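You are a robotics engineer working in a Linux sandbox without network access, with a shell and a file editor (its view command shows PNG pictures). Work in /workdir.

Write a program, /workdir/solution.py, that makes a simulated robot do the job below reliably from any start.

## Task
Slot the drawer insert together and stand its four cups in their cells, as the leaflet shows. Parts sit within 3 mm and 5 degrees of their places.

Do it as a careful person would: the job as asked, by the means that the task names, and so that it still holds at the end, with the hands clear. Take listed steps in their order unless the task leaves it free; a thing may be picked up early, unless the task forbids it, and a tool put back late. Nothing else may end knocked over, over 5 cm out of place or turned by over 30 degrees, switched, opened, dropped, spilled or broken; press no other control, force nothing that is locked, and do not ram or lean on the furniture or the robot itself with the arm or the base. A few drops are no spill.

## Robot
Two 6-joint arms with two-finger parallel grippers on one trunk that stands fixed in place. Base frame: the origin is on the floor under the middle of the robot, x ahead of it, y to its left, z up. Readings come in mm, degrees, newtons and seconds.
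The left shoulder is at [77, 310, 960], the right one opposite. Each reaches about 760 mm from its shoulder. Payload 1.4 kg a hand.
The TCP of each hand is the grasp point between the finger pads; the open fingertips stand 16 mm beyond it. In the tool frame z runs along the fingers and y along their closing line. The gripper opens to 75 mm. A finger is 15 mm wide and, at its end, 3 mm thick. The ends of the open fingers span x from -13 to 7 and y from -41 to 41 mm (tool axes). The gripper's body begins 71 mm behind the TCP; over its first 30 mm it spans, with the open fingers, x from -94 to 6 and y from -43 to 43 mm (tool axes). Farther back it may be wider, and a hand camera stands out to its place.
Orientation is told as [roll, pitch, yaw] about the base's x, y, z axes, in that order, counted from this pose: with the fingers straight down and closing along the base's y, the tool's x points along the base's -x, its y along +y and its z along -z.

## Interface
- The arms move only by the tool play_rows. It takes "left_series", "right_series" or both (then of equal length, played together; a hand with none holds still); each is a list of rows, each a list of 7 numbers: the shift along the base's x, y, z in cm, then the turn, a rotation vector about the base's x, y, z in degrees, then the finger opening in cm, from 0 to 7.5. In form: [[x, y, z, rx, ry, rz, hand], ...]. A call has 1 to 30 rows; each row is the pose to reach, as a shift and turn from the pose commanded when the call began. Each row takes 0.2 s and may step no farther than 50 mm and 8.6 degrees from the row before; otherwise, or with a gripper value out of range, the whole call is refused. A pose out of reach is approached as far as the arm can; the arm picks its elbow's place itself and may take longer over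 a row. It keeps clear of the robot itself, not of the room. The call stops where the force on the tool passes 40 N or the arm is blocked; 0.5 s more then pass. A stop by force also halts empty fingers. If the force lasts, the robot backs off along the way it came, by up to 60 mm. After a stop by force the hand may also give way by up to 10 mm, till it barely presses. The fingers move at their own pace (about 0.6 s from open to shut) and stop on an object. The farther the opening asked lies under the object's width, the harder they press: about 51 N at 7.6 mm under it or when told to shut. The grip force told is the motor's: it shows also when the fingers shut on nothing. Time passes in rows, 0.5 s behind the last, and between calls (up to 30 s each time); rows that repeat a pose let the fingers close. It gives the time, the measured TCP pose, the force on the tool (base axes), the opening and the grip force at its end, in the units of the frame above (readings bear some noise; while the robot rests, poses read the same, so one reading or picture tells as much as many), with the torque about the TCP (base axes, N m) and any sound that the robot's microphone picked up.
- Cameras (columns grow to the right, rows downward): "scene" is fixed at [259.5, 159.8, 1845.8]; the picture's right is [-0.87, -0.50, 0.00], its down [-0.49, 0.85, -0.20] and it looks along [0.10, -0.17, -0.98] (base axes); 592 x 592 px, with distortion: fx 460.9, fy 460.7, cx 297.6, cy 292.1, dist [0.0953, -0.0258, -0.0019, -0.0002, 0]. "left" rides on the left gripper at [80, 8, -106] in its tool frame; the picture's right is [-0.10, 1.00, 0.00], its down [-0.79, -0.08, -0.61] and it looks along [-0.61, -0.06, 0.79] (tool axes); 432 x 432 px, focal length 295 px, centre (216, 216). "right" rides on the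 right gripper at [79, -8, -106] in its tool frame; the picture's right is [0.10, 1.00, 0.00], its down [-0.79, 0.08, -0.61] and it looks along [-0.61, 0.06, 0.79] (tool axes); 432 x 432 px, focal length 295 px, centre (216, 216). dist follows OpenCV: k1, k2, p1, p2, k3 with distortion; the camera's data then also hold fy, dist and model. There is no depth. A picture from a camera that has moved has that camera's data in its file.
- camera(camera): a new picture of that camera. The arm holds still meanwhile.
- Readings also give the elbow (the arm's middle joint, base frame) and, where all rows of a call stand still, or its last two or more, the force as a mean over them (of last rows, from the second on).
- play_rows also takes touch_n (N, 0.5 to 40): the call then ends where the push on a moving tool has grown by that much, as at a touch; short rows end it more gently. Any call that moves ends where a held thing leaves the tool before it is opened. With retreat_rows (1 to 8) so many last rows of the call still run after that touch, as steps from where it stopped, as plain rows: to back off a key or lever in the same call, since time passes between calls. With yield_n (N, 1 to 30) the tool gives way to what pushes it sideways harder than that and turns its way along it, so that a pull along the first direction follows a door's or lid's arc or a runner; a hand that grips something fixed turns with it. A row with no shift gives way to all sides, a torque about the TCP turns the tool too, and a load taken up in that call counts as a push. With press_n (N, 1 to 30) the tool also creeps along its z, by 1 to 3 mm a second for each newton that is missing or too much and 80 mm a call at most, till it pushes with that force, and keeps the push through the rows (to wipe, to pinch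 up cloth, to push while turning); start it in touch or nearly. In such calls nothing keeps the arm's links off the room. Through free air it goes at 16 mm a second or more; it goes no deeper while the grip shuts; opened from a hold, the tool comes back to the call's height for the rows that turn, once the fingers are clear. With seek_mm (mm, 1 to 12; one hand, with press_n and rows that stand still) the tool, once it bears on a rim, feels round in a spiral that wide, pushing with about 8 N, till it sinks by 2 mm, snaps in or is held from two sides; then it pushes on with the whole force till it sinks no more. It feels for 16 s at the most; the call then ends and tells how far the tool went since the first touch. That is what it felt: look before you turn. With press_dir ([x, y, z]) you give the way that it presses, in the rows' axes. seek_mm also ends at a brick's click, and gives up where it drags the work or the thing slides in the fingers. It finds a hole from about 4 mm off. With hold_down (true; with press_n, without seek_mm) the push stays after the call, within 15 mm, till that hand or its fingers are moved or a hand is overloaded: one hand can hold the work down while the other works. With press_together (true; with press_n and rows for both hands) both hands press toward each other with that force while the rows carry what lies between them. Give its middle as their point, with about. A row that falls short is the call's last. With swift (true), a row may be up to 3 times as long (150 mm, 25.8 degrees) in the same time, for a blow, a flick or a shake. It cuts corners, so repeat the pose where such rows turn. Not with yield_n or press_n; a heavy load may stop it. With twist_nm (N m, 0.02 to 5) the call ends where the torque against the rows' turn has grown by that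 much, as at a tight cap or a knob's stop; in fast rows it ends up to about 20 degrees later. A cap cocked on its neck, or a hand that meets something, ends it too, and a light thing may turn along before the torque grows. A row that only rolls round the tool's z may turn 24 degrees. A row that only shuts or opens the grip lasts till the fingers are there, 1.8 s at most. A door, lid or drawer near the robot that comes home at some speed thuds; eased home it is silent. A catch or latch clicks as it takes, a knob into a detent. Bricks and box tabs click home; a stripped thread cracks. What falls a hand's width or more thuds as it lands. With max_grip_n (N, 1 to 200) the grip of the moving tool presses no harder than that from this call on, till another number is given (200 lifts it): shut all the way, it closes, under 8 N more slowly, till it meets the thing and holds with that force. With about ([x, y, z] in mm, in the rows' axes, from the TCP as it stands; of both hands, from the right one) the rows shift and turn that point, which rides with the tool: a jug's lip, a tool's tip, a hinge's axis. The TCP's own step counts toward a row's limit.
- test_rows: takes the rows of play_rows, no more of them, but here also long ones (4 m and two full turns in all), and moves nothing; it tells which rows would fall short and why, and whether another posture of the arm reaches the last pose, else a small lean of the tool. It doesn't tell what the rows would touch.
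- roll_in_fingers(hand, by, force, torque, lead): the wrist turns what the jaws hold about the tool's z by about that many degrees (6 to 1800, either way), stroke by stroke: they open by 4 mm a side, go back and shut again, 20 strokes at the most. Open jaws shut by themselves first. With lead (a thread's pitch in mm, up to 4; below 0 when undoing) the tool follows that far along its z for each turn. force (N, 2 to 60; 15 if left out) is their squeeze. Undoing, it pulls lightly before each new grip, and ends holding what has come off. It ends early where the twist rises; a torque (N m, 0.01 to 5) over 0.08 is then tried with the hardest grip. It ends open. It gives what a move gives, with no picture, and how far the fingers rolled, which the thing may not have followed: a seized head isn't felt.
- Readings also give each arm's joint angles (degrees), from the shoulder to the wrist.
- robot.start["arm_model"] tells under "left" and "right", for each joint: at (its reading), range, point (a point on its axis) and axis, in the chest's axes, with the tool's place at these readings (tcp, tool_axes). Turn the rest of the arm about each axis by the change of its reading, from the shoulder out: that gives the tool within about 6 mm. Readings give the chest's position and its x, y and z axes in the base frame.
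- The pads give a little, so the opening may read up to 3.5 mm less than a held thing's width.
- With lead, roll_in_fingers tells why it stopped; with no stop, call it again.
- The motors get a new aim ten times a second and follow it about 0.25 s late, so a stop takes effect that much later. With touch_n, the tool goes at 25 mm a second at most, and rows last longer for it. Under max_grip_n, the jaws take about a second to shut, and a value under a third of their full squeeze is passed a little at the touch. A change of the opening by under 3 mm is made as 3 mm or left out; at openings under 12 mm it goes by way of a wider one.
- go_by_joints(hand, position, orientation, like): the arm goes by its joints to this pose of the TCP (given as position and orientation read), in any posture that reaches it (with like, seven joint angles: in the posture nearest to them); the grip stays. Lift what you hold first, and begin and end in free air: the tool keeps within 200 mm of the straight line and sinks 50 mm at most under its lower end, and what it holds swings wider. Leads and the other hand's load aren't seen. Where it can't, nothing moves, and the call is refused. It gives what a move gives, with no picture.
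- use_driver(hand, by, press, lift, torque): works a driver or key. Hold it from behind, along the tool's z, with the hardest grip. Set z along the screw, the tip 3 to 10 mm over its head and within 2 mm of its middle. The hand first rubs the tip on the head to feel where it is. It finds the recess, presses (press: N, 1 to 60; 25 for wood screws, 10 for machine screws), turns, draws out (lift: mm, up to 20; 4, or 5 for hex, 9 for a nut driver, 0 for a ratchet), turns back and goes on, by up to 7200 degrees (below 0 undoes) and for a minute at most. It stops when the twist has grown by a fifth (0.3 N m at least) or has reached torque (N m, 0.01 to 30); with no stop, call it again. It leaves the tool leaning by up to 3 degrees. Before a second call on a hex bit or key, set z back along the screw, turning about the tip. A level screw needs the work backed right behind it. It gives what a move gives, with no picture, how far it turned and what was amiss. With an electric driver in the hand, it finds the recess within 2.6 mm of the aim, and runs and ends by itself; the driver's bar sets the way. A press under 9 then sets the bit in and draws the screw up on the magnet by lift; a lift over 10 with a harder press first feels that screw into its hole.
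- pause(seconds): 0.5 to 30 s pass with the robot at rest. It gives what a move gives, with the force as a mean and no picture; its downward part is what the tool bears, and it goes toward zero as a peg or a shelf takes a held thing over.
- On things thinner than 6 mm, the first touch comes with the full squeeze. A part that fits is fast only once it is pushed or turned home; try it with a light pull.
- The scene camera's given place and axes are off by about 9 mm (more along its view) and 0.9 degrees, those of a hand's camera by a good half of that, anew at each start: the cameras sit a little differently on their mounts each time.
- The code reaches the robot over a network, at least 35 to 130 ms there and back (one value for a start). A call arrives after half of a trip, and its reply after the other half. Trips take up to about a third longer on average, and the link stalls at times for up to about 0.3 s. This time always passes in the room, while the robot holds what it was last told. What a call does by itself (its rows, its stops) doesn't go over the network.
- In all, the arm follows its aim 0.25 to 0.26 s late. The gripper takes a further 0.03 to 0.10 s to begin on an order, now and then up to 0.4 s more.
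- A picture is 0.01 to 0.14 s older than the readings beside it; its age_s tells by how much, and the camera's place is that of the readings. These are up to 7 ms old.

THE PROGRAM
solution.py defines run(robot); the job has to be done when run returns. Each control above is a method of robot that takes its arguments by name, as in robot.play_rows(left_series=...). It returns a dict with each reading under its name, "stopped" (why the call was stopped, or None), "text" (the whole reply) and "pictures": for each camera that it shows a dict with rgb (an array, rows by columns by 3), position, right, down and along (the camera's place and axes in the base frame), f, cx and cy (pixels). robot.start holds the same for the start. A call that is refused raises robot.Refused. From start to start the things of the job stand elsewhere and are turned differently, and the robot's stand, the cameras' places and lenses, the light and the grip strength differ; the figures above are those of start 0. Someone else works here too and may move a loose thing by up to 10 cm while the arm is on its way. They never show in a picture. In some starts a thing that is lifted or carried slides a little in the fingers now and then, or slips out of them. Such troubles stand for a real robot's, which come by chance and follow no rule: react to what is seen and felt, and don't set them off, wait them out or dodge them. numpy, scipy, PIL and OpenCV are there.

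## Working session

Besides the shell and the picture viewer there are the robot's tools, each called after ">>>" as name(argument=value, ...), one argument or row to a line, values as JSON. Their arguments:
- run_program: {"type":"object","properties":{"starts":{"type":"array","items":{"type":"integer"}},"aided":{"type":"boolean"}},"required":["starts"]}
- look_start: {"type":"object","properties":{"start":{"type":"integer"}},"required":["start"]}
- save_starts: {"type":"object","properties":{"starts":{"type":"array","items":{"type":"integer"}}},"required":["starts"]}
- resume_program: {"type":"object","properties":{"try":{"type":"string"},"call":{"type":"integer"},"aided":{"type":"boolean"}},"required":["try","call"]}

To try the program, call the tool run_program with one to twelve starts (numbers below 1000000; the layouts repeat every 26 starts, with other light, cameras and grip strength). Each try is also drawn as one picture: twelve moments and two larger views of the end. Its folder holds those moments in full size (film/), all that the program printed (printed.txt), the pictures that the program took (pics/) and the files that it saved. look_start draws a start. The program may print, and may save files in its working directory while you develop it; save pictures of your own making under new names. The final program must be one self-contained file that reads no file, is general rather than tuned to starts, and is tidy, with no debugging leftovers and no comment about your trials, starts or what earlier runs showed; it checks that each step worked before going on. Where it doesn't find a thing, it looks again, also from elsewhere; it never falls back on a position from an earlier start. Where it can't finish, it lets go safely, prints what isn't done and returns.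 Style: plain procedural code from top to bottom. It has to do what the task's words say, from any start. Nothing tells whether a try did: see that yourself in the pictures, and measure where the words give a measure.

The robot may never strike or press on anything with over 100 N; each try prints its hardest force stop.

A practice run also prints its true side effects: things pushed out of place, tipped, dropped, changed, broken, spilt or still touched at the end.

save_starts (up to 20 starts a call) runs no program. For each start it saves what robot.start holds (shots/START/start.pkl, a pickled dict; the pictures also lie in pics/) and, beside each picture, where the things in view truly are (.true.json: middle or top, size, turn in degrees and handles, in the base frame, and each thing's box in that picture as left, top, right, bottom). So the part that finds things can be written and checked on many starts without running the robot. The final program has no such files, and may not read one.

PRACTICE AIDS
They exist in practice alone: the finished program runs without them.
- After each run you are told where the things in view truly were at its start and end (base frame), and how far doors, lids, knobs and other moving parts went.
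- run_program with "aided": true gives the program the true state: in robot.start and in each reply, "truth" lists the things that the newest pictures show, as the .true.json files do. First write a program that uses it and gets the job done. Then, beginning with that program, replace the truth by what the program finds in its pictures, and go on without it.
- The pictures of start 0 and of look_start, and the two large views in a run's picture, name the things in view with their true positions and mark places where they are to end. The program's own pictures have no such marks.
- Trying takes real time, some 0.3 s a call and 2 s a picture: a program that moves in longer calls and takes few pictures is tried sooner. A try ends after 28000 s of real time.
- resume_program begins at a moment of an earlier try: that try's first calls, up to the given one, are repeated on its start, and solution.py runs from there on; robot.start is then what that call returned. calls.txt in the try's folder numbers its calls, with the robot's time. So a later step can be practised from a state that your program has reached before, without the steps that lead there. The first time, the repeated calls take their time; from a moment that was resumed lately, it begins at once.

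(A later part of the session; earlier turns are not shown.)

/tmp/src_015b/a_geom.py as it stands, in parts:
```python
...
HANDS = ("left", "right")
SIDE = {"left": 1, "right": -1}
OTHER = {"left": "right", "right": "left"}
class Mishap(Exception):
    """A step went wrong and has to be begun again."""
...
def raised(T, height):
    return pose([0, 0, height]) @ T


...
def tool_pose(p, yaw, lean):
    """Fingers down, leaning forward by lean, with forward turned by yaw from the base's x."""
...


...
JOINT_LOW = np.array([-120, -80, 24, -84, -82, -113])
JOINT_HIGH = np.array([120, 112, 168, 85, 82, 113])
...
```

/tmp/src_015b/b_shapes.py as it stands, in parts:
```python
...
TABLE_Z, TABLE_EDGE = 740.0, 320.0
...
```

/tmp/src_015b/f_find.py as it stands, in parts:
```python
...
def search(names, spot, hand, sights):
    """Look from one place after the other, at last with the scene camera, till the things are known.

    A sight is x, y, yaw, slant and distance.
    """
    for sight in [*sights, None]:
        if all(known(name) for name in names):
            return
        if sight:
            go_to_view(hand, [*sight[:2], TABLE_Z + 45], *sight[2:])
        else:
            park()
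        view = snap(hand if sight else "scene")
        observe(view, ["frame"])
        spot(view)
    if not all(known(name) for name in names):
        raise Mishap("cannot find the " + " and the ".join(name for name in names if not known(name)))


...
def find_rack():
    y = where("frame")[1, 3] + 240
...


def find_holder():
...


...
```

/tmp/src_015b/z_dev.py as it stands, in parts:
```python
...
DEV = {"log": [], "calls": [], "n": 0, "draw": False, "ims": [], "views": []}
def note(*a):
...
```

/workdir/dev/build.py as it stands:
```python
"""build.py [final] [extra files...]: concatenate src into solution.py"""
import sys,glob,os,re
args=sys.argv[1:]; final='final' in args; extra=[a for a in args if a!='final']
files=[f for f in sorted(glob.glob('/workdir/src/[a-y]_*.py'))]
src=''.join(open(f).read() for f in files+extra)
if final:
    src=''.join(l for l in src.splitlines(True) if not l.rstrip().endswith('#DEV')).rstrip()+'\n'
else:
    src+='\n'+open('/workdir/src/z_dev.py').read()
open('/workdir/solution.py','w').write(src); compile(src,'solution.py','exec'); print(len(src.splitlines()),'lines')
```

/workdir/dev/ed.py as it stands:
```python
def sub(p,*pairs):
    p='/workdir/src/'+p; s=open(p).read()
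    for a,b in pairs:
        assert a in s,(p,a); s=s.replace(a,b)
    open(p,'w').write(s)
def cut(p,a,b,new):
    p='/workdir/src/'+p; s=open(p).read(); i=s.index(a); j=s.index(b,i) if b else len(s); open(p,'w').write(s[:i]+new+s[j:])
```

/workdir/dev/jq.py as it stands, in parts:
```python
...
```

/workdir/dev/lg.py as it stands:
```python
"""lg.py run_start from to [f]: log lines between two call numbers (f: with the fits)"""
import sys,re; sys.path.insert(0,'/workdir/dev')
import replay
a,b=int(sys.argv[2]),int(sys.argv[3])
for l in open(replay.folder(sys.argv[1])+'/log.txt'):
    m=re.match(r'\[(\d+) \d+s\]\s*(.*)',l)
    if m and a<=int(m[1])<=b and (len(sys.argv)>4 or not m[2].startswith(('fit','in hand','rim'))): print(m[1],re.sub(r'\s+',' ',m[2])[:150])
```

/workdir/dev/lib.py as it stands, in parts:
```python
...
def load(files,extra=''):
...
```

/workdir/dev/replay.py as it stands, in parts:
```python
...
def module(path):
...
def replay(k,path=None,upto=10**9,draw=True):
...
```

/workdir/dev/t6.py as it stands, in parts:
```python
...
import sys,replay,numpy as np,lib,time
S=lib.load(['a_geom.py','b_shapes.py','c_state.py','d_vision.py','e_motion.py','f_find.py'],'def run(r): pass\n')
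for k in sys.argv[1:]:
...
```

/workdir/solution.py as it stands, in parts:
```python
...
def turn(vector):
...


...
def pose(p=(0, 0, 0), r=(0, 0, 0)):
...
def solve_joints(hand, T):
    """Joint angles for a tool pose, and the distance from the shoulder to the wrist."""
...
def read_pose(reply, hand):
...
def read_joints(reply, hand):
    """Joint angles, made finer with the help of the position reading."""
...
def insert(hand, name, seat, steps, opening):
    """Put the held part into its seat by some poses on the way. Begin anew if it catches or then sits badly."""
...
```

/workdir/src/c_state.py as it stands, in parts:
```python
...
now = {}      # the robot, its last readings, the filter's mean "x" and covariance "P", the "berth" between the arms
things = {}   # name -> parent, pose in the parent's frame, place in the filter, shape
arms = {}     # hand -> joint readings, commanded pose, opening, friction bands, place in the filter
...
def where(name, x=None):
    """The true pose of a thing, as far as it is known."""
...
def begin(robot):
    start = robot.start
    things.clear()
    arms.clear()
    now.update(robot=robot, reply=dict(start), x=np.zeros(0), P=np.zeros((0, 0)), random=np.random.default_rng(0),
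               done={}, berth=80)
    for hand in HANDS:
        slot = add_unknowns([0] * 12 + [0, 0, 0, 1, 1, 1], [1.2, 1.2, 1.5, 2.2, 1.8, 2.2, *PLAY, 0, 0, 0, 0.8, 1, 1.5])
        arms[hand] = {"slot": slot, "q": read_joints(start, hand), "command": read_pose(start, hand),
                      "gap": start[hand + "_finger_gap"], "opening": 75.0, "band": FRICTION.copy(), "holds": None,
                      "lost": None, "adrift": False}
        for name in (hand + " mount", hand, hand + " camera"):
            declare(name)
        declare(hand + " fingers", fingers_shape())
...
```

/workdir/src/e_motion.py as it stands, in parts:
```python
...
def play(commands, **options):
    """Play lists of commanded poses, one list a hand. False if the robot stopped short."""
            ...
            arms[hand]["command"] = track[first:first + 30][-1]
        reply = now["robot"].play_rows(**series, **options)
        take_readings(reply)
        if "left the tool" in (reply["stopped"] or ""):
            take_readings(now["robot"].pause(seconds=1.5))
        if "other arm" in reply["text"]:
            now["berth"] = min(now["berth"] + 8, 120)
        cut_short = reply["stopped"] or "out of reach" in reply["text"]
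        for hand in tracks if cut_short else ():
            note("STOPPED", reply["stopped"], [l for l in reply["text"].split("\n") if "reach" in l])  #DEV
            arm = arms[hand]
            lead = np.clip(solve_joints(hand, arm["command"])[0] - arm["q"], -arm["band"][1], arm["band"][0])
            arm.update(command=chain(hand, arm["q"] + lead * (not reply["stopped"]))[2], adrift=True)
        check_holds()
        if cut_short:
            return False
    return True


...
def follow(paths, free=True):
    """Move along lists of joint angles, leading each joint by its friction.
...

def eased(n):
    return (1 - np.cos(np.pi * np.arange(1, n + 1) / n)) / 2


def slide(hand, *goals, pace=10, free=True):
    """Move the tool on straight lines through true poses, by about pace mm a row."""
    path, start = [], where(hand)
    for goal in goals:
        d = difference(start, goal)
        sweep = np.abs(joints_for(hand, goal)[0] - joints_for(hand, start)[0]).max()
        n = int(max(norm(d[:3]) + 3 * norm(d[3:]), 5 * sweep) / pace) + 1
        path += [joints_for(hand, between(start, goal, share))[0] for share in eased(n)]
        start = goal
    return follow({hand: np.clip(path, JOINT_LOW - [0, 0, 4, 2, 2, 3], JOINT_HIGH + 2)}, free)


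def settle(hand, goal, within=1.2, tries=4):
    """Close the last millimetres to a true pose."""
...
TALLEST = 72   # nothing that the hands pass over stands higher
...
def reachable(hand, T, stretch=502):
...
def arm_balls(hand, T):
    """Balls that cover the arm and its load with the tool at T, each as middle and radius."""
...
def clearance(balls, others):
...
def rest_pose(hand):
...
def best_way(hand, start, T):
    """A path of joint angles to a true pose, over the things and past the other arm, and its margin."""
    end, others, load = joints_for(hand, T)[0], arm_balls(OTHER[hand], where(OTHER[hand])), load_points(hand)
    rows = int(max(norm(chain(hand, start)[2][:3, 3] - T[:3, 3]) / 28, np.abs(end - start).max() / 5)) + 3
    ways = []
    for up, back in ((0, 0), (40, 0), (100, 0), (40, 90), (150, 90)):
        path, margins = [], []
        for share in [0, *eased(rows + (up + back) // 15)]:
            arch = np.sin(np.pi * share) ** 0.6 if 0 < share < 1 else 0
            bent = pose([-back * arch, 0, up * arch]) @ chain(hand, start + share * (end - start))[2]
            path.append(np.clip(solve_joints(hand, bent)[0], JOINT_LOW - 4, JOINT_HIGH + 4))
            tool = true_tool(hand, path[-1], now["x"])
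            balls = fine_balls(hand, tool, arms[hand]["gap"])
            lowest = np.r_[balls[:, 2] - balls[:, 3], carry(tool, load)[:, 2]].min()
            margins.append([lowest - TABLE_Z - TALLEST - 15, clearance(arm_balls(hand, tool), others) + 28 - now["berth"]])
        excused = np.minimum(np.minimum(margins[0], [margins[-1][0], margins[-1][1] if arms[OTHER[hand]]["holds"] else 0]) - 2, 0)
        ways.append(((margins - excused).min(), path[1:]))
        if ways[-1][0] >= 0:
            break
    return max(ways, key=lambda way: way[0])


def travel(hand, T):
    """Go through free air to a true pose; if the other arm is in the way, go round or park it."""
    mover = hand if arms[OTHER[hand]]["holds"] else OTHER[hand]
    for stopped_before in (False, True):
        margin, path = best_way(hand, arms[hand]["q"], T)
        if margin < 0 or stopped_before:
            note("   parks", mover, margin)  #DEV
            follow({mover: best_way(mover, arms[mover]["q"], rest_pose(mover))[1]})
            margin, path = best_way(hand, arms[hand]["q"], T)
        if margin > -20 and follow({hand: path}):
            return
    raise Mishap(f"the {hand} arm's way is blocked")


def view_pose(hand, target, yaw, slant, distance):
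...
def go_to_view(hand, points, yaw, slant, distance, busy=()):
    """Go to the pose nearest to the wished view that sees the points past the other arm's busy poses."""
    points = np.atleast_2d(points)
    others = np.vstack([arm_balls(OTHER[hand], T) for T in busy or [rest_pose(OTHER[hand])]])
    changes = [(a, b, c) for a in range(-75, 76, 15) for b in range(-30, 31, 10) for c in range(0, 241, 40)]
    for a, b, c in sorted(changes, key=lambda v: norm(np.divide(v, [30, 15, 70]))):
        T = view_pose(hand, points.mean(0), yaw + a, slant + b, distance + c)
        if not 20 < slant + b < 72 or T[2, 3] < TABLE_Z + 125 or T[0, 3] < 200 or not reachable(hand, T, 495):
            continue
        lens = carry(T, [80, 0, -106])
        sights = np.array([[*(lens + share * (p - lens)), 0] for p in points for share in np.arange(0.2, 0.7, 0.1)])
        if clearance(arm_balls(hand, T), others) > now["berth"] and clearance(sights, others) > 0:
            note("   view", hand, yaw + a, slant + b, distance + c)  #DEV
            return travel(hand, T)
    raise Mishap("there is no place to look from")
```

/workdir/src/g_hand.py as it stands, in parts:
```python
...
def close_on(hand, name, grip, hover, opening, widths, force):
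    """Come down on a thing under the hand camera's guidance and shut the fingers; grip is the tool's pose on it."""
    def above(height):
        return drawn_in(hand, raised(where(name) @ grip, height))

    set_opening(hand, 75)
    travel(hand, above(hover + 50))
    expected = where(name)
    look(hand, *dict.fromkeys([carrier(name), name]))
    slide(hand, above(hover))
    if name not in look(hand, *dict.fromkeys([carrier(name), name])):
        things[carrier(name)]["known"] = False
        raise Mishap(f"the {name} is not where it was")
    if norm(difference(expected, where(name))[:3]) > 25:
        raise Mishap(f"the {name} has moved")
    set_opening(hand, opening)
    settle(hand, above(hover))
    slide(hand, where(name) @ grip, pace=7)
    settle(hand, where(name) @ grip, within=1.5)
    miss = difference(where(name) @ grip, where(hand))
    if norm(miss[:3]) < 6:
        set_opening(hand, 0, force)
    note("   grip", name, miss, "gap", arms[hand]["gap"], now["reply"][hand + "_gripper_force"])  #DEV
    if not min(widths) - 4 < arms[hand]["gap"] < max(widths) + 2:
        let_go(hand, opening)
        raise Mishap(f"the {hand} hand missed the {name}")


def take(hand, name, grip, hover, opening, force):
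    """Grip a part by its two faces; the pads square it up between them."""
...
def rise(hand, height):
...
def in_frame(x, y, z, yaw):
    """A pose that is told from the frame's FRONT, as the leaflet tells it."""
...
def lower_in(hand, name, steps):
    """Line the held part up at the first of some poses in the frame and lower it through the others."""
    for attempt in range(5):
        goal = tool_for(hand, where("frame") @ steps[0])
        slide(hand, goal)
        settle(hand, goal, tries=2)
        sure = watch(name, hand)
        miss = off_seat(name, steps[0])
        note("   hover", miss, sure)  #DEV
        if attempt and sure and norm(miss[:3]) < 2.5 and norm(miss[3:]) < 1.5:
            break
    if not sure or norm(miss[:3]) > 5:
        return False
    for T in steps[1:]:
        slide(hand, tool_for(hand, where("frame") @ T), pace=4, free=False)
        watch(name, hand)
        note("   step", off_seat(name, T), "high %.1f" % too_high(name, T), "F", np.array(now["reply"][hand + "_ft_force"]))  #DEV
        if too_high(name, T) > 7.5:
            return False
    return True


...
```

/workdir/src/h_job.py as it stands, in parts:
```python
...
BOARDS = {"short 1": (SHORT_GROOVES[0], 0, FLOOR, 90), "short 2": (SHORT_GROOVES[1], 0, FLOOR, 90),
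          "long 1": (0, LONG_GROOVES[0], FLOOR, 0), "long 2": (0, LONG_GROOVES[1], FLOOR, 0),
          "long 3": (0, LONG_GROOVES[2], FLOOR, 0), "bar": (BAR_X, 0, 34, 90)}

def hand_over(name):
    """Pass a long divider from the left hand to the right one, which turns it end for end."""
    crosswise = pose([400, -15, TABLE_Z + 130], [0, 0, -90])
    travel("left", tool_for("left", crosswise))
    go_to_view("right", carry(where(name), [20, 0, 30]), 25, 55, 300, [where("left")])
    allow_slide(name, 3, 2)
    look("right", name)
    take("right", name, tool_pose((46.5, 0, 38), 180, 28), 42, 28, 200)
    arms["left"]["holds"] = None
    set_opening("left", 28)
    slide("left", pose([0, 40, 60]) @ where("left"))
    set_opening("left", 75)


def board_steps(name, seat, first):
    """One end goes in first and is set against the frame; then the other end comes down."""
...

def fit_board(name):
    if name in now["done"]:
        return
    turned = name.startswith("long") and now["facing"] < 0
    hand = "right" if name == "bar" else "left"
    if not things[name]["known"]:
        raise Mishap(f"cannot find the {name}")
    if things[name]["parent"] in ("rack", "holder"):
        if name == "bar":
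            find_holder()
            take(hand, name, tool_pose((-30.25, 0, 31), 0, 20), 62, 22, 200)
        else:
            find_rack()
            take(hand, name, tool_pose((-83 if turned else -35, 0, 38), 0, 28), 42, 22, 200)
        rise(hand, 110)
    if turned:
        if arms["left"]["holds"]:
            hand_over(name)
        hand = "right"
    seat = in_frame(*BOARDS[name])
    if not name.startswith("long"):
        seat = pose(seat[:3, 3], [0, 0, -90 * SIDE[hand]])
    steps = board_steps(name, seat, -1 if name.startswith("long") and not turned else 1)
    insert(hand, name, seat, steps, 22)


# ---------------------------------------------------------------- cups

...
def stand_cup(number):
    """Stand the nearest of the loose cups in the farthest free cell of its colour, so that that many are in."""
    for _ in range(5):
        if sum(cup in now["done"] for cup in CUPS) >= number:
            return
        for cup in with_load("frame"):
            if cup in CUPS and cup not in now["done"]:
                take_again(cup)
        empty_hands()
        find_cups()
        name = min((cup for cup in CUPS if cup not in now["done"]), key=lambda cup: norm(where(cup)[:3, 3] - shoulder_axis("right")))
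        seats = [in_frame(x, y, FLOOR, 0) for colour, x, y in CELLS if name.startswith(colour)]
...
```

```bash
cd /workdir && cat > dev/bands.py <<'E'
"""bands.py runs...: lead of the command over each joint after it moved"""
import sys,pickle,glob; sys.path.insert(0,'/workdir/dev')
import replay,numpy as np
np.set_printoptions(precision=2,suppress=True,linewidth=200)
S=replay.module('/workdir/solution.py')
def records(d):
    s,calls=pickle.load(open(d+'/calls.pkl','rb')); out=[]
    cmd={h:S.read_pose(s,h) for h in S.HANDS}; q0={h:S.read_joints(s,h) for h in S.HANDS}; ok={h:True for h in S.HANDS}
    for i,(n,kw,r) in enumerate(calls,1):
        if n!='play_rows': continue
        for h in S.HANDS:
            if h+'_series' not in kw: continue
            Ts=[S.pose(cmd[h][:3,3]+10*np.array(w[:3]),S.turn(w[3:6])@cmd[h][:3,:3]) for w in kw[h+'_series']]
            c=np.array([S.solve_joints(h,T)[0] for T in [cmd[h]]+Ts]); cmd[h]=Ts[-1]; q=S.read_joints(r,h)
            if r['stopped'] or 'reach' in r['text']: ok[h]=False
            if ok[h]: out.append((i,h,q0[h],q,c))
            q0[h]=q
    return out
if __name__=='__main__':
  for d in sorted(sum([glob.glob(f'/workdir/runs/{int(a):03d}_start*') for a in sys.argv[1:]],[])):
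    R=records(d)
    for h in S.HANDS:
        row=[]
        for j in range(6):
            for sg in (1,-1):
                v=[sg*(c[-1,j]-q[j]) for i,hh,a,q,c in R if hh==h and 1<sg*(q[j]-a[j])<10 and sg*(c[-1,j]-c[max(-5,-len(c)),j])>=0]
                row.append('%.1f'%np.median(v) if v else '-')
            row.append('|')
        print(d[-3:],h[0],' '.join(row))
E
python3 dev/bands.py 15 16 | paste - -
```

```text
107 l 0.4 0.4 | 1.2 1.6 | 0.2 1.0 | 0.2 0.6 | 0.6 1.2 | - 0.7 |	107 r 0.3 0.3 | 0.9 1.4 | 0.7 0.8 | 0.3 0.9 | 0.6 0.7 | 0.4 0.5 |
108 l 0.4 0.4 | 1.2 1.5 | 0.7 1.0 | 0.4 0.9 | 0.8 0.9 | 0.8 0.4 |	108 r 0.2 0.2 | 1.0 1.5 | 0.7 1.1 | 0.9 1.0 | 0.5 0.7 | - 0.6 |
109 l 0.3 0.4 | 1.0 1.5 | 0.7 1.0 | 0.3 1.1 | 0.7 0.7 | 0.7 0.3 |	109 r 0.3 0.4 | 1.1 1.7 | 0.7 0.6 | 0.3 1.0 | 0.8 0.7 | 0.6 0.6 |
110 l 0.3 0.3 | 1.1 1.4 | 0.5 1.3 | 0.5 0.9 | 0.5 0.8 | 0.5 0.5 |	110 r 0.3 0.4 | 0.9 1.6 | 0.7 0.8 | 0.4 0.9 | 0.7 0.7 | 0.6 0.3 |
117 l 0.2 0.3 | 1.0 1.7 | 0.8 0.8 | 0.2 1.2 | 0.6 0.9 | 0.5 0.5 |	117 r 0.3 0.4 | 1.2 1.7 | 0.5 1.1 | 0.7 0.8 | 0.5 0.4 | 0.6 0.6 |
119 l 0.4 0.2 | 1.1 1.4 | 0.7 1.2 | 0.4 1.0 | 0.6 1.0 | 0.8 0.5 |	119 r 0.3 0.3 | 1.1 1.5 | 0.8 0.7 | 0.5 1.0 | 0.7 0.6 | 0.3 0.1 |
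120 l - 0.7 | 1.1 1.5 | 0.5 0.1 | 0.4 0.9 | 0.4 0.7 | - 0.5 |	120 r 0.4 0.5 | 1.2 1.8 | 0.7 0.4 | 0.3 1.0 | 0.5 0.6 | 0.6 0.5 |
121 l 0.3 0.3 | 1.2 1.9 | 0.4 0.7 | - 0.9 | 0.4 1.4 | - 0.4 |	121 r 0.5 - | 1.1 - | 0.7 0.9 | - 0.9 | 0.7 0.6 | 1.6 - |
122 l 0.1 0.5 | 1.1 1.8 | 0.5 1.0 | 0.7 0.9 | 0.7 1.0 | - 0.4 |	122 r 0.2 0.3 | 1.2 1.7 | 0.6 0.9 | 0.5 0.6 | 0.8 0.8 | 0.5 0.6 |
125 l 0.1 0.3 | 1.4 1.6 | 0.5 0.9 | 0.2 0.6 | 0.6 0.6 | 0.6 0.5 |	125 r 0.4 0.4 | 0.9 1.6 | 0.7 0.9 | 0.5 1.0 | 0.6 0.7 | 0.5 0.7 |
127 l 0.3 0.4 | 1.1 1.4 | 0.7 1.0 | 0.5 0.9 | 0.6 1.0 | 0.5 0.3 |	127 r 0.4 0.3 | 1.1 1.8 | 0.8 0.7 | 0.3 0.9 | 0.5 0.5 | 0.2 0.2 |
128 l 0.3 0.2 | 1.1 1.6 | 0.4 1.0 | 0.4 0.8 | 0.6 0.7 | 0.7 0.4 |	128 r 0.5 0.3 | 1.3 1.8 | 0.6 0.7 | 0.6 0.7 | 0.5 0.6 | 0.6 0.6 |
130 l 0.3 0.4 | 1.2 1.5 | 0.6 1.0 | 0.5 0.9 | 0.6 0.6 | 0.5 0.4 |	130 r 0.4 0.3 | 0.9 1.6 | 0.6 0.9 | 0.7 0.9 | 0.5 0.8 | 0.4 0.5 |
131 l 0.4 0.4 | 1.2 1.5 | 0.5 1.2 | 0.5 0.9 | 0.4 1.0 | 0.6 0.6 |	131 r 0.4 0.4 | 1.1 2.0 | 0.9 1.1 | 0.4 0.9 | 0.6 0.6 | 0.5 0.5 |
132 l 0.3 0.3 | 1.3 1.7 | 0.4 0.8 | 1.3 0.6 | 0.8 1.2 | - 0.7 |	132 r 0.2 0.6 | 1.0 1.3 | 0.5 0.9 | 0.6 0.6 | 0.4 0.5 | 0.3 0.9 |
133 l 0.3 0.3 | 1.3 1.7 | 0.4 0.9 | 0.6 0.8 | 1.0 1.1 | 0.3 0.4 |	133 r 0.2 0.3 | 1.0 1.6 | 0.5 0.8 | 0.6 0.8 | 0.6 0.5 | 0.5 0.4 |
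137 l 0.4 0.3 | 1.1 1.4 | 0.4 1.1 | 0.6 0.8 | 0.6 0.6 | 0.5 0.4 |	137 r 0.3 0.3 | 1.3 2.0 | 0.6 1.0 | 0.2 0.8 | 0.6 0.7 | 0.5 0.7 |
138 l 0.3 0.4 | 1.3 1.5 | 0.4 1.1 | 0.5 0.9 | 0.7 0.9 | 0.5 0.4 |	138 r 0.2 0.4 | 1.1 1.6 | 0.7 0.9 | 0.4 0.8 | 0.6 0.6 | 0.5 0.6 |
139 l 0.3 0.3 | 1.2 1.5 | 0.4 1.2 | 0.5 0.7 | 0.6 1.1 | 0.4 0.4 |	139 r 0.3 0.5 | 1.2 1.5 | 0.7 0.9 | 0.2 0.7 | 0.6 0.5 | 0.6 0.7 |
140 l 0.2 0.4 | 1.2 1.3 | 0.5 1.3 | 0.8 0.9 | 0.7 1.3 | - 0.5 |	140 r 0.3 0.3 | 1.0 1.5 | 0.6 0.8 | 0.7 0.8 | 0.7 0.6 | - 0.5 |
141 l 0.2 0.4 | 1.1 1.3 | 0.5 0.9 | 0.6 0.8 | 0.5 0.7 | 0.5 0.2 |	141 r 0.3 0.3 | 1.0 1.4 | 0.4 1.0 | 0.8 0.7 | 0.7 0.7 | 0.5 0.4 |
147 l 0.3 0.3 | 1.3 1.7 | 0.5 0.9 | 1.0 0.7 | 0.6 1.2 | - 0.6 |	147 r 0.4 0.2 | 1.2 1.5 | 1.4 0.2 | -1.1 2.5 | 0.7 0.8 | 0.1 0.9 |
151 l 0.2 0.2 | 1.3 1.9 | 0.4 1.0 | 0.5 0.7 | 0.9 1.2 | - - |	151 r 0.3 0.4 | 1.0 1.5 | 0.6 1.0 | 0.4 1.1 | 0.6 0.6 | 0.8 0.6 |
155 l 0.2 0.4 | 1.2 1.3 | 0.5 1.1 | 0.4 0.9 | 0.6 0.7 | 0.6 0.8 |	155 r 0.4 0.3 | 0.8 1.7 | 0.7 0.6 | 0.6 0.9 | 0.8 0.6 | 0.5 0.3 |
```

```bash
cd /workdir && cat > /tmp/a.py <<'E'
import sys,pickle; sys.path.insert(0,'/workdir/dev')
from bands import *
for d,h in (('runs/016_start147','right'),('runs/015_start119','left')):
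    s,calls=pickle.load(open(d+'/calls.pkl','rb'))
    k=[i for i,(n,kw,r) in enumerate(calls,1) if r.get('stopped')][0]; print(d,k,calls[k-1][2]['text'][:330])
    R=[r for r in records(d) if r[1]==h]
    b=[r for r in R if r[0]<k][-1]; print('lead at stop',b[4][-1]-b[3])
    for nm,part in (('before',[r for r in R if r[0]<k]),('after',[r for r in R if r[0]>k])):
        print(nm,[[round(float(np.median([c[-1,j]-q[j] for i,hh,a,q,c in part if 1<sg*(q[j]-a[j]) and sg*(c[-1,j]-c[max(-5,-len(c)),j])>=0] or [9])),1) for sg in (1,-1)] for j in range(6)])
E
python3 /tmp/a.py
```

```text
runs/016_start147 193 time_s: 285.4
left_position: [490.1, 139.8, 846.2]
left_orientation: [0.7, -31.2, -0.4]
left_ft_force: [-0.3, -0.2, -3.7]
left_moment: [-0.07, -0.04, 0.01]
left_finger_gap: 0.0
left_gripper_force: 38.1
left_joint angles: [23.0, 30.2, 0.0, 100.0, 20.8, 102.1, 19.6]
left_elbow: [201.0, 240.0, 1188.0]
right_position: [381.7, -322.8
lead at stop [ 0.13  0.69  0.84 -0.63  0.93 -0.81]
before [[0.3, -0.4], [0.9, -1.0], [1.0, -0.9], [0.5, -0.9], [0.8, -0.6], [0.5, -0.6]]
after [[0.4, -0.2], [1.3, -1.5], [1.5, -0.1], [-1.1, -2.6], [0.9, -0.9], [0.2, -0.9]]
runs/015_start119 391 time_s: 537.1
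left_position: [493.1, 154.5, 912.2]
left_orientation: [0.1, -44.8, -74.5]
left_ft_force: [-0.8, -0.2, 0.0]
left_moment: [-0.01, 0.02, 0.01]
left_finger_gap: 75.0
left_gripper_force: 0.0
left_joint angles: [8.7, 27.6, 0.0, 90.9, 39.2, 50.1, -57.6]
left_elbow: [201.0, 278.0, 1194.0]
right_position: [593.3, -315.2, 8
lead at stop [ 0.29  0.98 -0.9   0.7  -0.92  0.64]
before [[0.2, -0.2], [1.1, -1.4], [0.7, -1.2], [0.7, -1.0], [0.6, -0.9], [0.7, -0.4]]
after [[0.7, -0.1], [1.6, -1.0], [0.6, -0.9], [0.1, -0.7], [-0.4, -1.2], [0.8, -0.3]]
```

```bash
cd /workdir && python3 - <<'E'
import sys; sys.path.insert(0,'dev')
from ed import *
sub('e_motion.py',
('''        for hand in tracks if cut_short else ():
            note("STOPPED", reply["stopped"], [l for l in reply["text"].split("\\n") if "reach" in l])  #DEV
''','''        if cut_short: note("STOPPED", reply["stopped"], [l for l in reply["text"].split("\\n") if "reach" in l])  #DEV
        for hand in HANDS if reply["stopped"] else tracks if cut_short else ():
'''),
('''    return follow({hand: np.clip(path, JOINT_LOW - [0, 0, 4, 2, 2, 3], JOINT_HIGH + 2)}, free)''',
 '''    return follow({hand: within_range(path)}, free)'''),
('''path.append(np.clip(solve_joints(hand, bent)[0], JOINT_LOW - 4, JOINT_HIGH + 4))''','''path.append(within_range(solve_joints(hand, bent)[0]))'''),
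('''def eased(n):''','''def within_range(q):
    return np.clip(q, JOINT_LOW - [0, 0, 4, 1, 1, 2], JOINT_HIGH + 1)


def eased(n):'''),
('''    ways = []
    for up''','''    other_holds = bool(arms[OTHER[hand]]["holds"])
    ways = []
    for up'''),
('''            margins.append([lowest - TABLE_Z - TALLEST - 15, clearance(arm_balls(hand, tool), others) + 28 - now["berth"]])
        excused = np.minimum(np.minimum(margins[0], [margins[-1][0], margins[-1][1] if arms[OTHER[hand]]["holds"] else 0]) - 2, 0)
''','''            apart = clearance(arm_balls(hand, tool), others) + 28 * other_holds
            margins.append([lowest - TABLE_Z - TALLEST - 15, apart - now["berth"]])
        excused = np.minimum(np.minimum(margins[0], np.multiply(margins[-1], [1, other_holds])) - 2, 0)
'''),
('''        if margin > -20 and follow({hand: path}):
            return
''','''        if margin > -20 and follow({hand: path}):
            return
        if "other arm" in now["reply"]["text"]:
            play({hand: [pose([0, 40 * SIDE[hand], 15]) @ arms[hand]["command"]]})
'''),
('''key=lambda v: norm(np.divide(v, [30, 15, 70]))):''','''key=lambda v: norm(np.divide(v, [30, 15, 70]) - now["variation"])):'''),
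('''        if not 20 < slant + b < 72 or T[2, 3] < TABLE_Z + 125 or T[0, 3] < 200 or not reachable(hand, T, 495):
            continue
''','''        if not 20 < slant + b < 72 or T[2, 3] < TABLE_Z + 125 or T[0, 3] < 200:
            continue
        if not reachable(hand, T, 495) or solve_joints(hand, T)[1] < 235:
            continue
'''))
sub('c_state.py',('done={}, berth=80)','done={}, berth=80, variation=0)'))
sub('f_find.py',('''        if sight:
            go_to_view''','''        if arms[OTHER[hand]]["holds"]:
            travel(OTHER[hand], rest_pose(OTHER[hand]))
        if sight:
            go_to_view'''))
sub('h_job.py',
('''    for _ in range(5):
        note("=====", step''','''    for attempt in range(5):
        now["variation"] = now["random"].normal(size=3) * 0.2 * attempt
        note("=====", step'''),
('''def hand_over(name):
    """Pass a long divider from the left hand to the right one, which turns it end for end."""
''','''def board_grip(hand, name, seat, choices):
    """The first grip, of some places along the board and leans, that leaves the arm bent over the seat."""
    grips = [tool_pose((x, 0, 31 if name == "bar" else 38), 0 if x < 0 else 180, lean) for x, lean in choices]
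    return next((grip for grip in grips if reachable(hand, raised(where("frame") @ seat, 65) @ grip, 490)), grips[-1])


def hand_over(name, grip):
    """Pass a long divider from the left hand to the right one, which turns it end for end."""
'''),
('''take("right", name, tool_pose((46.5, 0, 38), 180, 28), 42, 28, 200)''','''take("right", name, grip, 42, 28, 200)'''))
cut('h_job.py','def fit_board','# ---------------------------------------------------------------- cups','''def fit_board(name):
    if name in now["done"]:
        return
    if not things[name]["known"]:
        raise Mishap(f"cannot find the {name}")
    lengthwise = name.startswith("long")
    turned = lengthwise and now["facing"] < 0
    hand = "right" if turned or name == "bar" else "left"
    seat = in_frame(*BOARDS[name])
    if not lengthwise:
        seat = pose(seat[:3, 3], [0, 0, -90 * SIDE[hand]])
    if things[name]["parent"] == "holder":
        find_holder()
        take("right", name, board_grip("right", name, seat, [(-30, 20), (-30, 28), (-88, 28)]), 62, 22, 200)
        rise("right", 110)
    elif things[name]["parent"] == "rack":
        find_rack()
        choices = [(-83, 28)] if turned else [(-35, 28), (-88, 28), (-88, 35)]
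        take("left", name, board_grip("left", name, seat, choices), 42, 22, 200)
        rise("left", 110)
    if turned and arms["left"]["holds"]:
        hand_over(name, board_grip("right", name, seat, [(46.5, 28), (108, 28)]))
    insert(hand, name, seat, board_steps(name, seat, -1 if lengthwise and not turned else 1), 22)


''')
E
python3 dev/build.py; python3 dev/lint.py; python3 dev/lg.py 16_130 296 322 | cut -c1-100; python3 dev/lg.py 16_140 396 408 f | cut -c1-100; python3 dev/lg.py 16_147 800 1100 | grep -v "TRUTH\|hover\|step\|parks\|tilt" | cut -c1-110
```

```text
1764 lines
shadows centre in true_tool
shadows rise in edge_strength
unused ['os']
twice ['run'] longest line 205
298 SEAT bar [-0.67 0.13 -1.84] [-0.44 -0. 0.01] True
298 ===== stand_cup 1
298 ===== teal cup 1 [ 372.6 -308.17] [109.5 90.75]
298 view right -1.50 35 250
300 plan 1 6.9 6.9 left 3 3 55 None
300 parks right -132.34
314 grip teal cup 1 [ 8.31 -0.54 -0.05 0.11 1.13 -0.06] gap 71.80 0.10
316 MISHAP the left hand missed the teal cup 1
316 ===== stand_cup 1
316 ===== teal cup 1 [ 372.01 -309.73] [109.5 90.75]
316 view right -1.79 35 250
316 parks left -127.44
320 plan 1 6.8 6.8 left 0 0 50 None
320 parks right -128.47
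396 fit right u1.6 tealcup1:36/46
396 plan 1 3.5 3.5 left 3 0 45 None
396 parks right -144.24
399 fit left u1.2 tealcup1:12/12
401 fit left u0.4 tealcup1:2/33
401 fit left u2.2 tealcup1:2/24
401 MISSED ['teal cup 1'] -> ['teal cup 1']
401 MISHAP the teal cup 1 is not where it was
401 ===== stand_cup 2
401 view right 0 34 420
401 parks left -41.91
405 fit right u1.5 frame:234/322
405 rim teal 0.87 377 -191
405 fit right u0.2 tealcup1:31/41
405 ===== teal cup 1 [ 377.73 -190.32] [109.5 90.75]
405 view right 19.04 35 250
407 fit right u1.6 tealcup1:33/45
407 plan 1 1.2 1.2 left 3 0 35 None
407 parks right -155.65
827 NOT IN
829 view left -95 70 332.95
857 NOT IN
858 MISHAP the teal cup 2 does not go into its place
858 ===== stand_cup 4
865 ===== teal cup 2 [ 379.57 -405.59] [ 46.5 -90.75]
865 view right -18.28 35 250
867 plan 1 0.4 0.4 right 0 0 20 None
882 grip teal cup 2 [ 2.88 1.41 -1. -0.25 0.75 -0.16] gap 50.90 41.80
885 view left -75 70 332.95
913 NOT IN
915 view left -95 70 332.95
943 NOT IN
945 view left -75 70 332.95
976 NOT IN
978 view left -95 70 332.95
1006 NOT IN
1007 MISHAP the teal cup 2 does not go into its place
1007 ===== stand_cup 4
1014 ===== teal cup 2 [ 376.69 -406.57] [ 46.5 -90.75]
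1014 view right -18.60 35 250
1016 plan 1 0.4 0.4 right 0 0 20 None
1031 grip teal cup 2 [ 3.33 1.77 0.47 -0.32 0.61 0.01] gap 51.00 41.50
1034 view left -75 70 332.95
1062 NOT IN
1064 view left -95 70 332.95
```

```bash
cd /workdir && python3 dev/jq.py 16_130 left 300 316 | sed 's/j3 0.0//'; python3 dev/lg.py 16_130 300 316 f | cut -c1-100; python3 dev/lg.py 16_133 150 265 | grep -v parks | cut -c1-100 | head -50
```

```text
302 20 d [ 132.17 -407.43  -87.43] [-22.24 -19.49 -33.32] pos [ 362.9 -310.   930.7] q [-62.38  57.61  49.21  13.01  -5.99   3.8 ]  st 492 F [-0.2  1.   2.2] 
304 9 d [ -8.93   3.07 -64.37] [1.29 1.49 0.09] pos [ 355.3 -308.9  876. ] q [-62.87  59.48  57.6    3.6   -6.09   3.6 ]  st 479 F [-1.6  2.8  2.9] 
306 5 d [0. 0. 0.] [0. 0. 0.] pos [ 355.  -308.9  875.1] q [-62.89  59.51  57.67   3.58  -6.1    3.6 ]  st 479 F [-2.6  4.8  2.2] 
307 4 d [8.09 3.48 0.27] [ 0.8  -0.09 -0.1 ] pos [ 358.2 -308.   872.4] q [-62.57  60.    57.29   3.59  -6.29   3.6 ]  st 480 F [-5.9 12.8  0. ] 
308 3 d [-0.12 -0.51 -0.71] [ 0.13  0.07 -0.17] pos [ 357.4 -309.   870.1] q [-62.56  60.4   56.98   3.58  -6.79   3.8 ]  st 480 F [-5.9 11.5  1.4] 
309 3 d [3.47 1.2  0.7 ] [ 0.36 -0.57  1.06] pos [ 358.6 -309.5  872.1] q [-62.53  60.55  56.19   4.27  -6.6    3.8 ]  st 481 F [-6.1 10.8  0.9] 
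310 9 d [ -6.73  -0.98 -51.87] [-0.27 -0.25 -0.44] pos [ 355.7 -312.4  826. ] q [-62.92  65.1   58.12  -2.18  -6.31   3.7 ]  st 478 F [ 0.2 -1.5  3.3] 
311 3 d [ 7.98 -2.51 32.84] [-2.52 -1.21  0.55] pos [ 358.6 -309.5  823.9] q [-62.62  64.92  58.9   -2.7   -6.2    3.8 ]  st 477 F [ 3.5 -6.5 -1.9] 
312 3 d [-5.61  4.2  -5.26] [ 1.67  1.47 -0.9 ] pos [ 357.2 -307.8  820.8] q [-62.62  64.92  59.2   -2.41  -6.4    3.8 ]  st 476 F [ 4.4 -6.7 -3.3] 
313 4 d [  7.12 -13.71  26.02] [-4.12 -2.14  0.  ] pos [ 359.6 -313.1  831.5] q [-62.67  64.81  58.04  -2.67  -6.3    3.8 ]  st 478 F [ 0.1 -1.5 -1.8] 
314 4 d [ -6.01  13.73 -23.15] [3.9  1.99 0.13] pos [ 356.4 -305.2  819. ] q [-62.58  64.63  59.82  -2.19  -6.39   3.8 ]  st 475 F [ 2.5 -5.7 -3.6] 
315 10 d [ 0.75  1.79 91.64] [-0.68 -0.41 -0.12] pos [ 357.3 -303.7  903.4] q [-62.41  57.84  53.23  11.21  -6.6    3.9 ]  st 486 F [-1.7  1.1 -3.9] 
316 5 d [ 0. -0.  0.] [0. 0. 0.] pos [ 357.3 -303.9  903.8] q [-62.41  57.82  53.21  11.2   -6.6    3.9 ]  st 486 F [ 0.2  0.  -3. ] 
300 fit right u1.6 tealcup1:34/46 whitecup1:34/38 whitecup2:25/32
300 plan 1 6.9 6.9 left 3 3 55 None
300 parks right -132.34
303 fit left u1.0 tealcup1:8/9
305 fit left u0.6 tealcup1:26/29
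314 grip teal cup 1 [ 8.31 -0.54 -0.05 0.11 1.13 -0.06] gap 71.80 0.10
316 MISHAP the left hand missed the teal cup 1
316 ===== stand_cup 1
316 ===== teal cup 1 [ 372.01 -309.73] [109.5 90.75]
316 view right -1.79 35 250
316 parks left -127.44
151 hover [ 0.89 0.67 -1.1 0.32 -0.09 -0.07] True
156 hover [ 0.61 -2.6 3.39 -0.65 -0.14 0.11] True
161 hover [-3.55 4.97 -6.64 1.23 0.55 -0.2 ] True
166 hover [ 1.63 -3.86 10.86 -0.95 -0.38 0. ] True
170 hover [ 0.64 -0.7 0.03 -0.05 -0.06 -0.1 ] True
173 step [-0.34 0.61 0.25 0.13 0.09 0.21] high 0.5 F [ 0.6 -2.5 1.1]
176 step [ 2.14 0.99 -1.54 -0.21 -0.25 0.41] high -0.9 F [ 6.3 -8.9 -1.8]
179 step [ 1.17 -1.09 7.5 0.17 -1.24 -0.25] high 10.6 F [-6.2 8.5 0.5]
179 NOT IN
181 view right 80 60 351.00
189 hover [ 1.72 3.37 -2.76 0.61 0.08 0.17] True
193 hover [-0.88 -0.35 -2.57 0.04 0.59 -0.2 ] True
198 hover [ 4.31 -6.61 8.42 -1.23 -0.96 -0.06] True
203 hover [-0.92 -2.89 -8.06 -0.03 2.23 -0.05] True
208 hover [ 1.45 0.05 1.45 -0.19 -0.3 0.1 ] True
211 step [-2.19 -0.37 0.11 0.01 0.27 -0.23] high 0.8 F [0.5 1.2 1.7]
214 step [ 2.28 0.81 -0.9 0. -0.33 0.25] high -0.1 F [ 7.3 -10.4 -1.4]
217 step [ 1.05 -0.14 6.88 0.26 -1.01 0.11] high 9.4 F [-7. 10.1 -0.7]
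217 NOT IN
219 view right 90 60 351.00
226 hover [ 0.54 1.35 0.17 -0.04 -0.01 0.01] True
229 hover [-0.19 0.58 0.12 -0.02 -0.08 -0.08] True
232 step [-0.77 0.67 -3.55 0.28 0.1 0.17] high -3.3 F [ 1.4 -0.6 1.8]
235 step [ 2.22 0.71 -3.36 0.31 -0.39 0.14] high -2.4 F [ 7.2 -10.4 -0.8]
238 step [ 1.32 -0.4 5.92 0.53 -1.24 0.06] high 9.0 F [-7.4 10.8 -1.1]
238 NOT IN
240 view right 80 50 391.00
248 hover [ 1.14 -3.48 1.63 -0.55 -0.5 -0.1 ] True
253 hover [-1.87 0.5 -0.42 0.22 0.15 -0.17] True
256 step [ 1.15 -1.7 4.15 -0.2 -0.35 -0.02] high 5.0 F [-1.1 1.6 2.2]
259 step [ 2.18 0.62 -4.42 -0.13 -0.25 0.22] high -3.8 F [ 6.4 -10.6 -0.9]
262 step [ 0.93 -2.58 8.72 0.24 -1.03 -0.42] high 11.3 F [-6.3 10.5 -0.3]
262 NOT IN
263 MISHAP the long 1 does not go into its place
263 ===== fit_board long 1
264 view right 90 60 351.00
```

```bash
cd /workdir && python3 - <<'E'
import sys; sys.path.insert(0,'dev')
from ed import *
sub('g_hand.py',('''    settle(hand, where(name) @ grip, within=1.5)
''','''    for within in (1.5, 3):
        settle(hand, where(name) @ grip, within, tries=3)
'''))
E
python3 dev/build.py
```

```text
1765 lines
```

>>> run_program(
  starts=[158,159,173,177,181,167,168,170,175,176,178,174],
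  aided=true,
)

```text
start 158: the program ran to its end; ended at 981 s after 579 calls; force stops 0; side effects: none; picture: runs/017_start158/film.png
truly, at the start (base frame, mm): insert frame middle [504.0, -95.0, 768.0], turned -84.0 degrees; short divider middle [525.0, 179.0, 765.0], turned 0.0 degrees; short divider middle [525.0, 111.0, 765.0], turned 0.0 degrees; long divider middle [525.0, 213.0, 765.0], turned 0.0 degrees; long divider middle [525.0, 145.0, 765.0], turned 0.0 degrees; long divider middle [525.0, 77.0, 765.0], turned 0.0 degrees; walnut rest bar middle [525.0, -260.0, 757.0], turned 0.0 degrees; teal insert cup middle [439.0, -406.0, 773.0], turned -86.0 degrees; white insert cup middle [571.0, -322.0, 773.0], turned -95.0 degrees; white insert cup middle [659.0, -335.0, 773.0], turned -55.0 degrees; teal insert cup middle [672.0, -419.0, 773.0], turned 165.0 degrees; brown mailer left front ear middle [397.0, -578.0, 741.0], turned to -0.0 degrees (shut 90.0, open 0.0); brown mailer front wall middle [396.0, -700.0, 741.0], turned to 0.0 degrees (shut 90.0, open 0.0); brown mailer left inner wall middle [490.0, -498.0, 741.0], turned to 0.0 degrees (shut 90.0, open 0.0); brown mailer left wall top middle [490.0, -533.0, 741.0], turned to 0.0 degrees (shut 90.0, open 0.0); brown mailer left outer wall middle [490.0, -569.0, 741.0], turned to 0.0 degrees (shut 90.0, open 0.0)
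truly, at the end (base frame, mm): insert frame middle [482.0, -93.0, 768.0], turned -91.0 degrees; short divider middle [497.0, -94.0, 771.0], turned -91.0 degrees; short divider middle [560.0, -95.0, 771.0], turned -91.0 degrees; long divider middle [483.0, -33.0, 771.0], turned -1.0 degrees; long divider middle [482.0, -94.0, 771.0], turned -1.0 degrees; long divider middle [482.0, -154.0, 771.0], turned -1.0 degrees; walnut rest bar middle [413.0, -93.0, 789.0], turned 89.0 degrees; teal insert cup middle [596.0, -3.0, 779.0], turned -91.0 degrees; white insert cup middle [591.0, -124.0, 779.0], turned -90.0 degrees; white insert cup middle [529.0, -64.0, 779.0], turned -90.0 degrees; teal insert cup middle [529.0, -186.0, 779.0], turned 179.0 degrees; brown mailer left front ear middle [397.0, -578.0, 741.0], turned to -0.0 degrees (shut 90.0, open 0.0); brown mailer left inner wall middle [490.0, -498.0, 741.0], turned to 0.0 degrees (shut 90.0, open 0.0); brown mailer left wall top middle [490.0, -533.0, 741.0], turned to 0.0 degrees (shut 90.0, open 0.0); brown mailer left outer wall middle [490.0, -569.0, 741.0], turned to 0.0 degrees (shut 90.0, open 0.0); brown mailer front wall middle [396.0, -700.0, 741.0], turned to 0.0 degrees (shut 90.0, open 0.0)
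truly, parts that move: brown mailer left front ear turns from 90 (shut) to 0 (open) degrees: -0 at the start, -0 to -0 on the way, -0 at the end; brown mailer front wall turns from 90 (shut) to 0 (open) degrees: 0 at the start, 0 to 0 on the way, 0 at the end; brown mailer left inner wall turns from 90 (shut) to 0 (open) degrees: 0 at the start, 0 to 0 on the way, 0 at the end; brown mailer left wall top turns from 90 (shut) to 0 (open) degrees: 0 at the start, 0 to 0 on the way, 0 at the end; brown mailer left outer wall turns from 90 (shut) to 0 (open) degrees: 0 at the start, 0 to 0 on the way, 0 at the end; brown mailer left back ear turns from 90 (shut) to 0 (open) degrees: 0 at the start, 0 to 0 on the way, 0 at the end; brown mailer left lid wing turns from 90 (shut) to 0 (open) degrees: 0 at the start, 0 to 0 on the way, 0 at the end
All dividers, the bar and the cups are in their places.

start 159: the program ran to its end; ended at 732 s after 436 calls; force stops 0; side effects: insert frame on the floor; insert cross0 on the floor; insert cross1 on the floor; insert long2 on the floor; picture: runs/017_start159/film.png
truly, at the start (base frame, mm): insert frame middle [499.0, -97.0, 768.0], turned -93.0 degrees; short divider middle [525.0, 179.0, 765.0], turned 0.0 degrees; short divider middle [525.0, 111.0, 765.0], turned 0.0 degrees; long divider middle [525.0, 213.0, 765.0], turned 0.0 degrees; long divider middle [525.0, 145.0, 765.0], turned 0.0 degrees; long divider middle [525.0, 77.0, 765.0], turned 0.0 degrees; walnut rest bar middle [525.0, -260.0, 757.0], turned 0.0 degrees; teal insert cup middle [689.0, -347.0, 773.0], turned 77.0 degrees; white insert cup middle [354.0, -297.0, 773.0], turned -14.0 degrees; white insert cup middle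 [517.0, -360.0, 773.0], turned -175.0 degrees; teal insert cup middle [410.0, -392.0, 773.0], turned 84.0 degrees; brown mailer left front ear middle [397.0, -578.0, 741.0], turned to -0.0 degrees (shut 90.0, open 0.0); brown mailer front wall middle [396.0, -700.0, 741.0], turned to 0.0 degrees (shut 90.0, open 0.0); brown mailer left wall top middle [490.0, -533.0, 741.0], turned to 0.0 degrees (shut 90.0, open 0.0); brown mailer left inner wall middle [490.0, -498.0, 741.0], turned to 0.0 degrees (shut 90.0, open 0.0); brown mailer left outer wall middle [490.0, -569.0, 741.0], turned to 0.0 degrees (shut 90.0, open 0.0)
truly, at the end (base frame, mm): insert frame middle [413.0, 448.0, 28.0], turned -62.0 degrees; long divider middle [525.0, 212.0, 765.0], turned 0.0 degrees; long divider middle [526.0, 144.0, 765.0], turned 0.0 degrees; walnut rest bar middle [525.0, -260.0, 757.0], turned 0.0 degrees; teal insert cup middle [689.0, -347.0, 773.0], turned 77.0 degrees; white insert cup middle [354.0, -297.0, 773.0], turned -14.0 degrees; white insert cup middle [517.0, -360.0, 773.0], turned -175.0 degrees; teal insert cup middle [410.0, -392.0, 773.0], turned 84.0 degrees; brown mailer left front ear middle [397.0, -578.0, 741.0], turned to -0.0 degrees (shut 90.0, open 0.0); brown mailer left inner wall middle [490.0, -498.0, 741.0], turned to 0.0 degrees (shut 90.0, open 0.0); brown mailer left wall top middle [490.0, -533.0, 741.0], turned to 0.0 degrees (shut 90.0, open 0.0); brown mailer left outer wall middle [490.0, -569.0, 741.0], turned to 0.0 degrees (shut 90.0, open 0.0); brown mailer front wall middle [396.0, -700.0, 741.0], turned to 0.0 degrees (shut 90.0, open 0.0); brown mailer middle [490.0, -700.0, 741.0], turned -90.0 degrees; brown mailer left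 back ear middle [582.0, -578.0, 741.0], turned to 0.0 degrees (shut 90.0, open 0.0)
truly, parts that move: brown mailer left front ear turns from 90 (shut) to 0 (open) degrees: -0 at the start, -0 to -0 on the way, -0 at the end; brown mailer front wall turns from 90 (shut) to 0 (open) degrees: 0 at the start, 0 to 0 on the way, 0 at the end; brown mailer left wall top turns from 90 (shut) to 0 (open) degrees: 0 at the start, 0 to 0 on the way, 0 at the end; brown mailer left inner wall turns from 90 (shut) to 0 (open) degrees: 0 at the start, 0 to 0 on the way, 0 at the end; brown mailer left outer wall turns from 90 (shut) to 0 (open) degrees: 0 at the start, 0 to 0 on the way, 0 at the end; brown mailer left back ear turns from 90 (shut) to 0 (open) degrees: 0 at the start, 0 to 0 on the way, 0 at the end; brown mailer left lid wing turns from 90 (shut) to 0 (open) degrees: 0 at the start, 0 to 0 on the way, 0 at the end
Gave up: cannot find the frame.
Gave up: cannot find the frame.
Not in place: long 2, long 3, bar, teal cup 1, teal cup 2, white cup 1, white cup 2.

start 173: the program ran to its end; ended at 851 s after 559 calls; force stops 0; side effects: none; picture: runs/017_start173/film.png
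truly, at the start (base frame, mm): insert frame middle [530.0, -74.0, 768.0], turned -91.0 degrees; short divider middle [525.0, 179.0, 765.0], turned 0.0 degrees; short divider middle [525.0, 111.0, 765.0], turned 0.0 degrees; long divider middle [525.0, 213.0, 765.0], turned 0.0 degrees; long divider middle [525.0, 145.0, 765.0], turned 0.0 degrees; long divider middle [525.0, 77.0, 765.0], turned 0.0 degrees; walnut rest bar middle [525.0, -260.0, 757.0], turned 0.0 degrees; teal insert cup middle [691.0, -402.0, 773.0], turned 120.0 degrees; white insert cup middle [407.0, -323.0, 773.0], turned -90.0 degrees; white insert cup middle [660.0, -315.0, 773.0], turned -114.0 degrees; teal insert cup middle [550.0, -339.0, 773.0], turned -91.0 degrees; brown mailer left inner wall middle [490.0, -498.0, 741.0], turned to 0.0 degrees (shut 90.0, open 0.0); brown mailer left wall top middle [490.0, -533.0, 741.0], turned to 0.0 degrees (shut 90.0, open 0.0); brown mailer left outer wall middle [490.0, -569.0, 741.0], turned to 0.0 degrees (shut 90.0, open 0.0); brown mailer left back ear middle [582.0, -578.0, 741.0], turned to 0.0 degrees (shut 90.0, open 0.0)
truly, at the end (base frame, mm): insert frame middle [506.0, -89.0, 768.0], turned -91.0 degrees; short divider middle [521.0, -90.0, 771.0], turned -91.0 degrees; short divider middle [584.0, -91.0, 771.0], turned -91.0 degrees; long divider middle [507.0, -29.0, 771.0], turned -1.0 degrees; long divider middle [506.0, -90.0, 771.0], turned -1.0 degrees; long divider middle [505.0, -150.0, 771.0], turned -1.0 degrees; walnut rest bar middle [437.0, -88.0, 789.0], turned 89.0 degrees; teal insert cup middle [553.0, -180.0, 779.0], turned 89.0 degrees; white insert cup middle [615.0, -120.0, 779.0], turned -91.0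 degrees; white insert cup middle [553.0, -62.0, 779.0], turned -91.0 degrees; teal insert cup middle [618.0, 0.0, 779.0], turned -91.0 degrees; brown mailer left front ear middle [397.0, -578.0, 741.0], turned to -0.0 degrees (shut 90.0, open 0.0); brown mailer left inner wall middle [490.0, -498.0, 741.0], turned to 0.0 degrees (shut 90.0, open 0.0); brown mailer left wall top middle [490.0, -533.0, 741.0], turned to 0.0 degrees (shut 90.0, open 0.0); brown mailer left outer wall middle [490.0, -569.0, 741.0], turned to 0.0 degrees (shut 90.0, open 0.0); brown mailer front wall middle [396.0, -700.0, 741.0], turned to 0.0 degrees (shut 90.0, open 0.0)
truly, parts that move: brown mailer left inner wall turns from 90 (shut) to 0 (open) degrees: 0 at the start, 0 to 0 on the way, 0 at the end; brown mailer left wall top turns from 90 (shut) to 0 (open) degrees: 0 at the start, 0 to 0 on the way, 0 at the end; brown mailer left outer wall turns from 90 (shut) to 0 (open) degrees: 0 at the start, 0 to 0 on the way, 0 at the end; brown mailer left back ear turns from 90 (shut) to 0 (open) degrees: 0 at the start, 0 to 0 on the way, 0 at the end; brown mailer left front ear turns from 90 (shut) to 0 (open) degrees: -0 at the start, -0 to -0 on the way, -0 at the end; brown mailer left lid wing turns from 90 (shut) to 0 (open) degrees: 0 at the start, 0 to 0 on the way, 0 at the end; brown mailer back wall turns from 90 (shut) to 0 (open) degrees: -0 at the start, -0 to -0 on the way, -0 at the end; brown mailer front wall turns from 90 (shut) to 0 (open) degrees: 0 at the start, 0 to 0 on the way, 0 at the end
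All dividers, the bar and the cups are in their places.

start 177: the program ran to its end; ended at 846 s after 550 calls; force stops 0; side effects: none; picture: runs/017_start177/film.png
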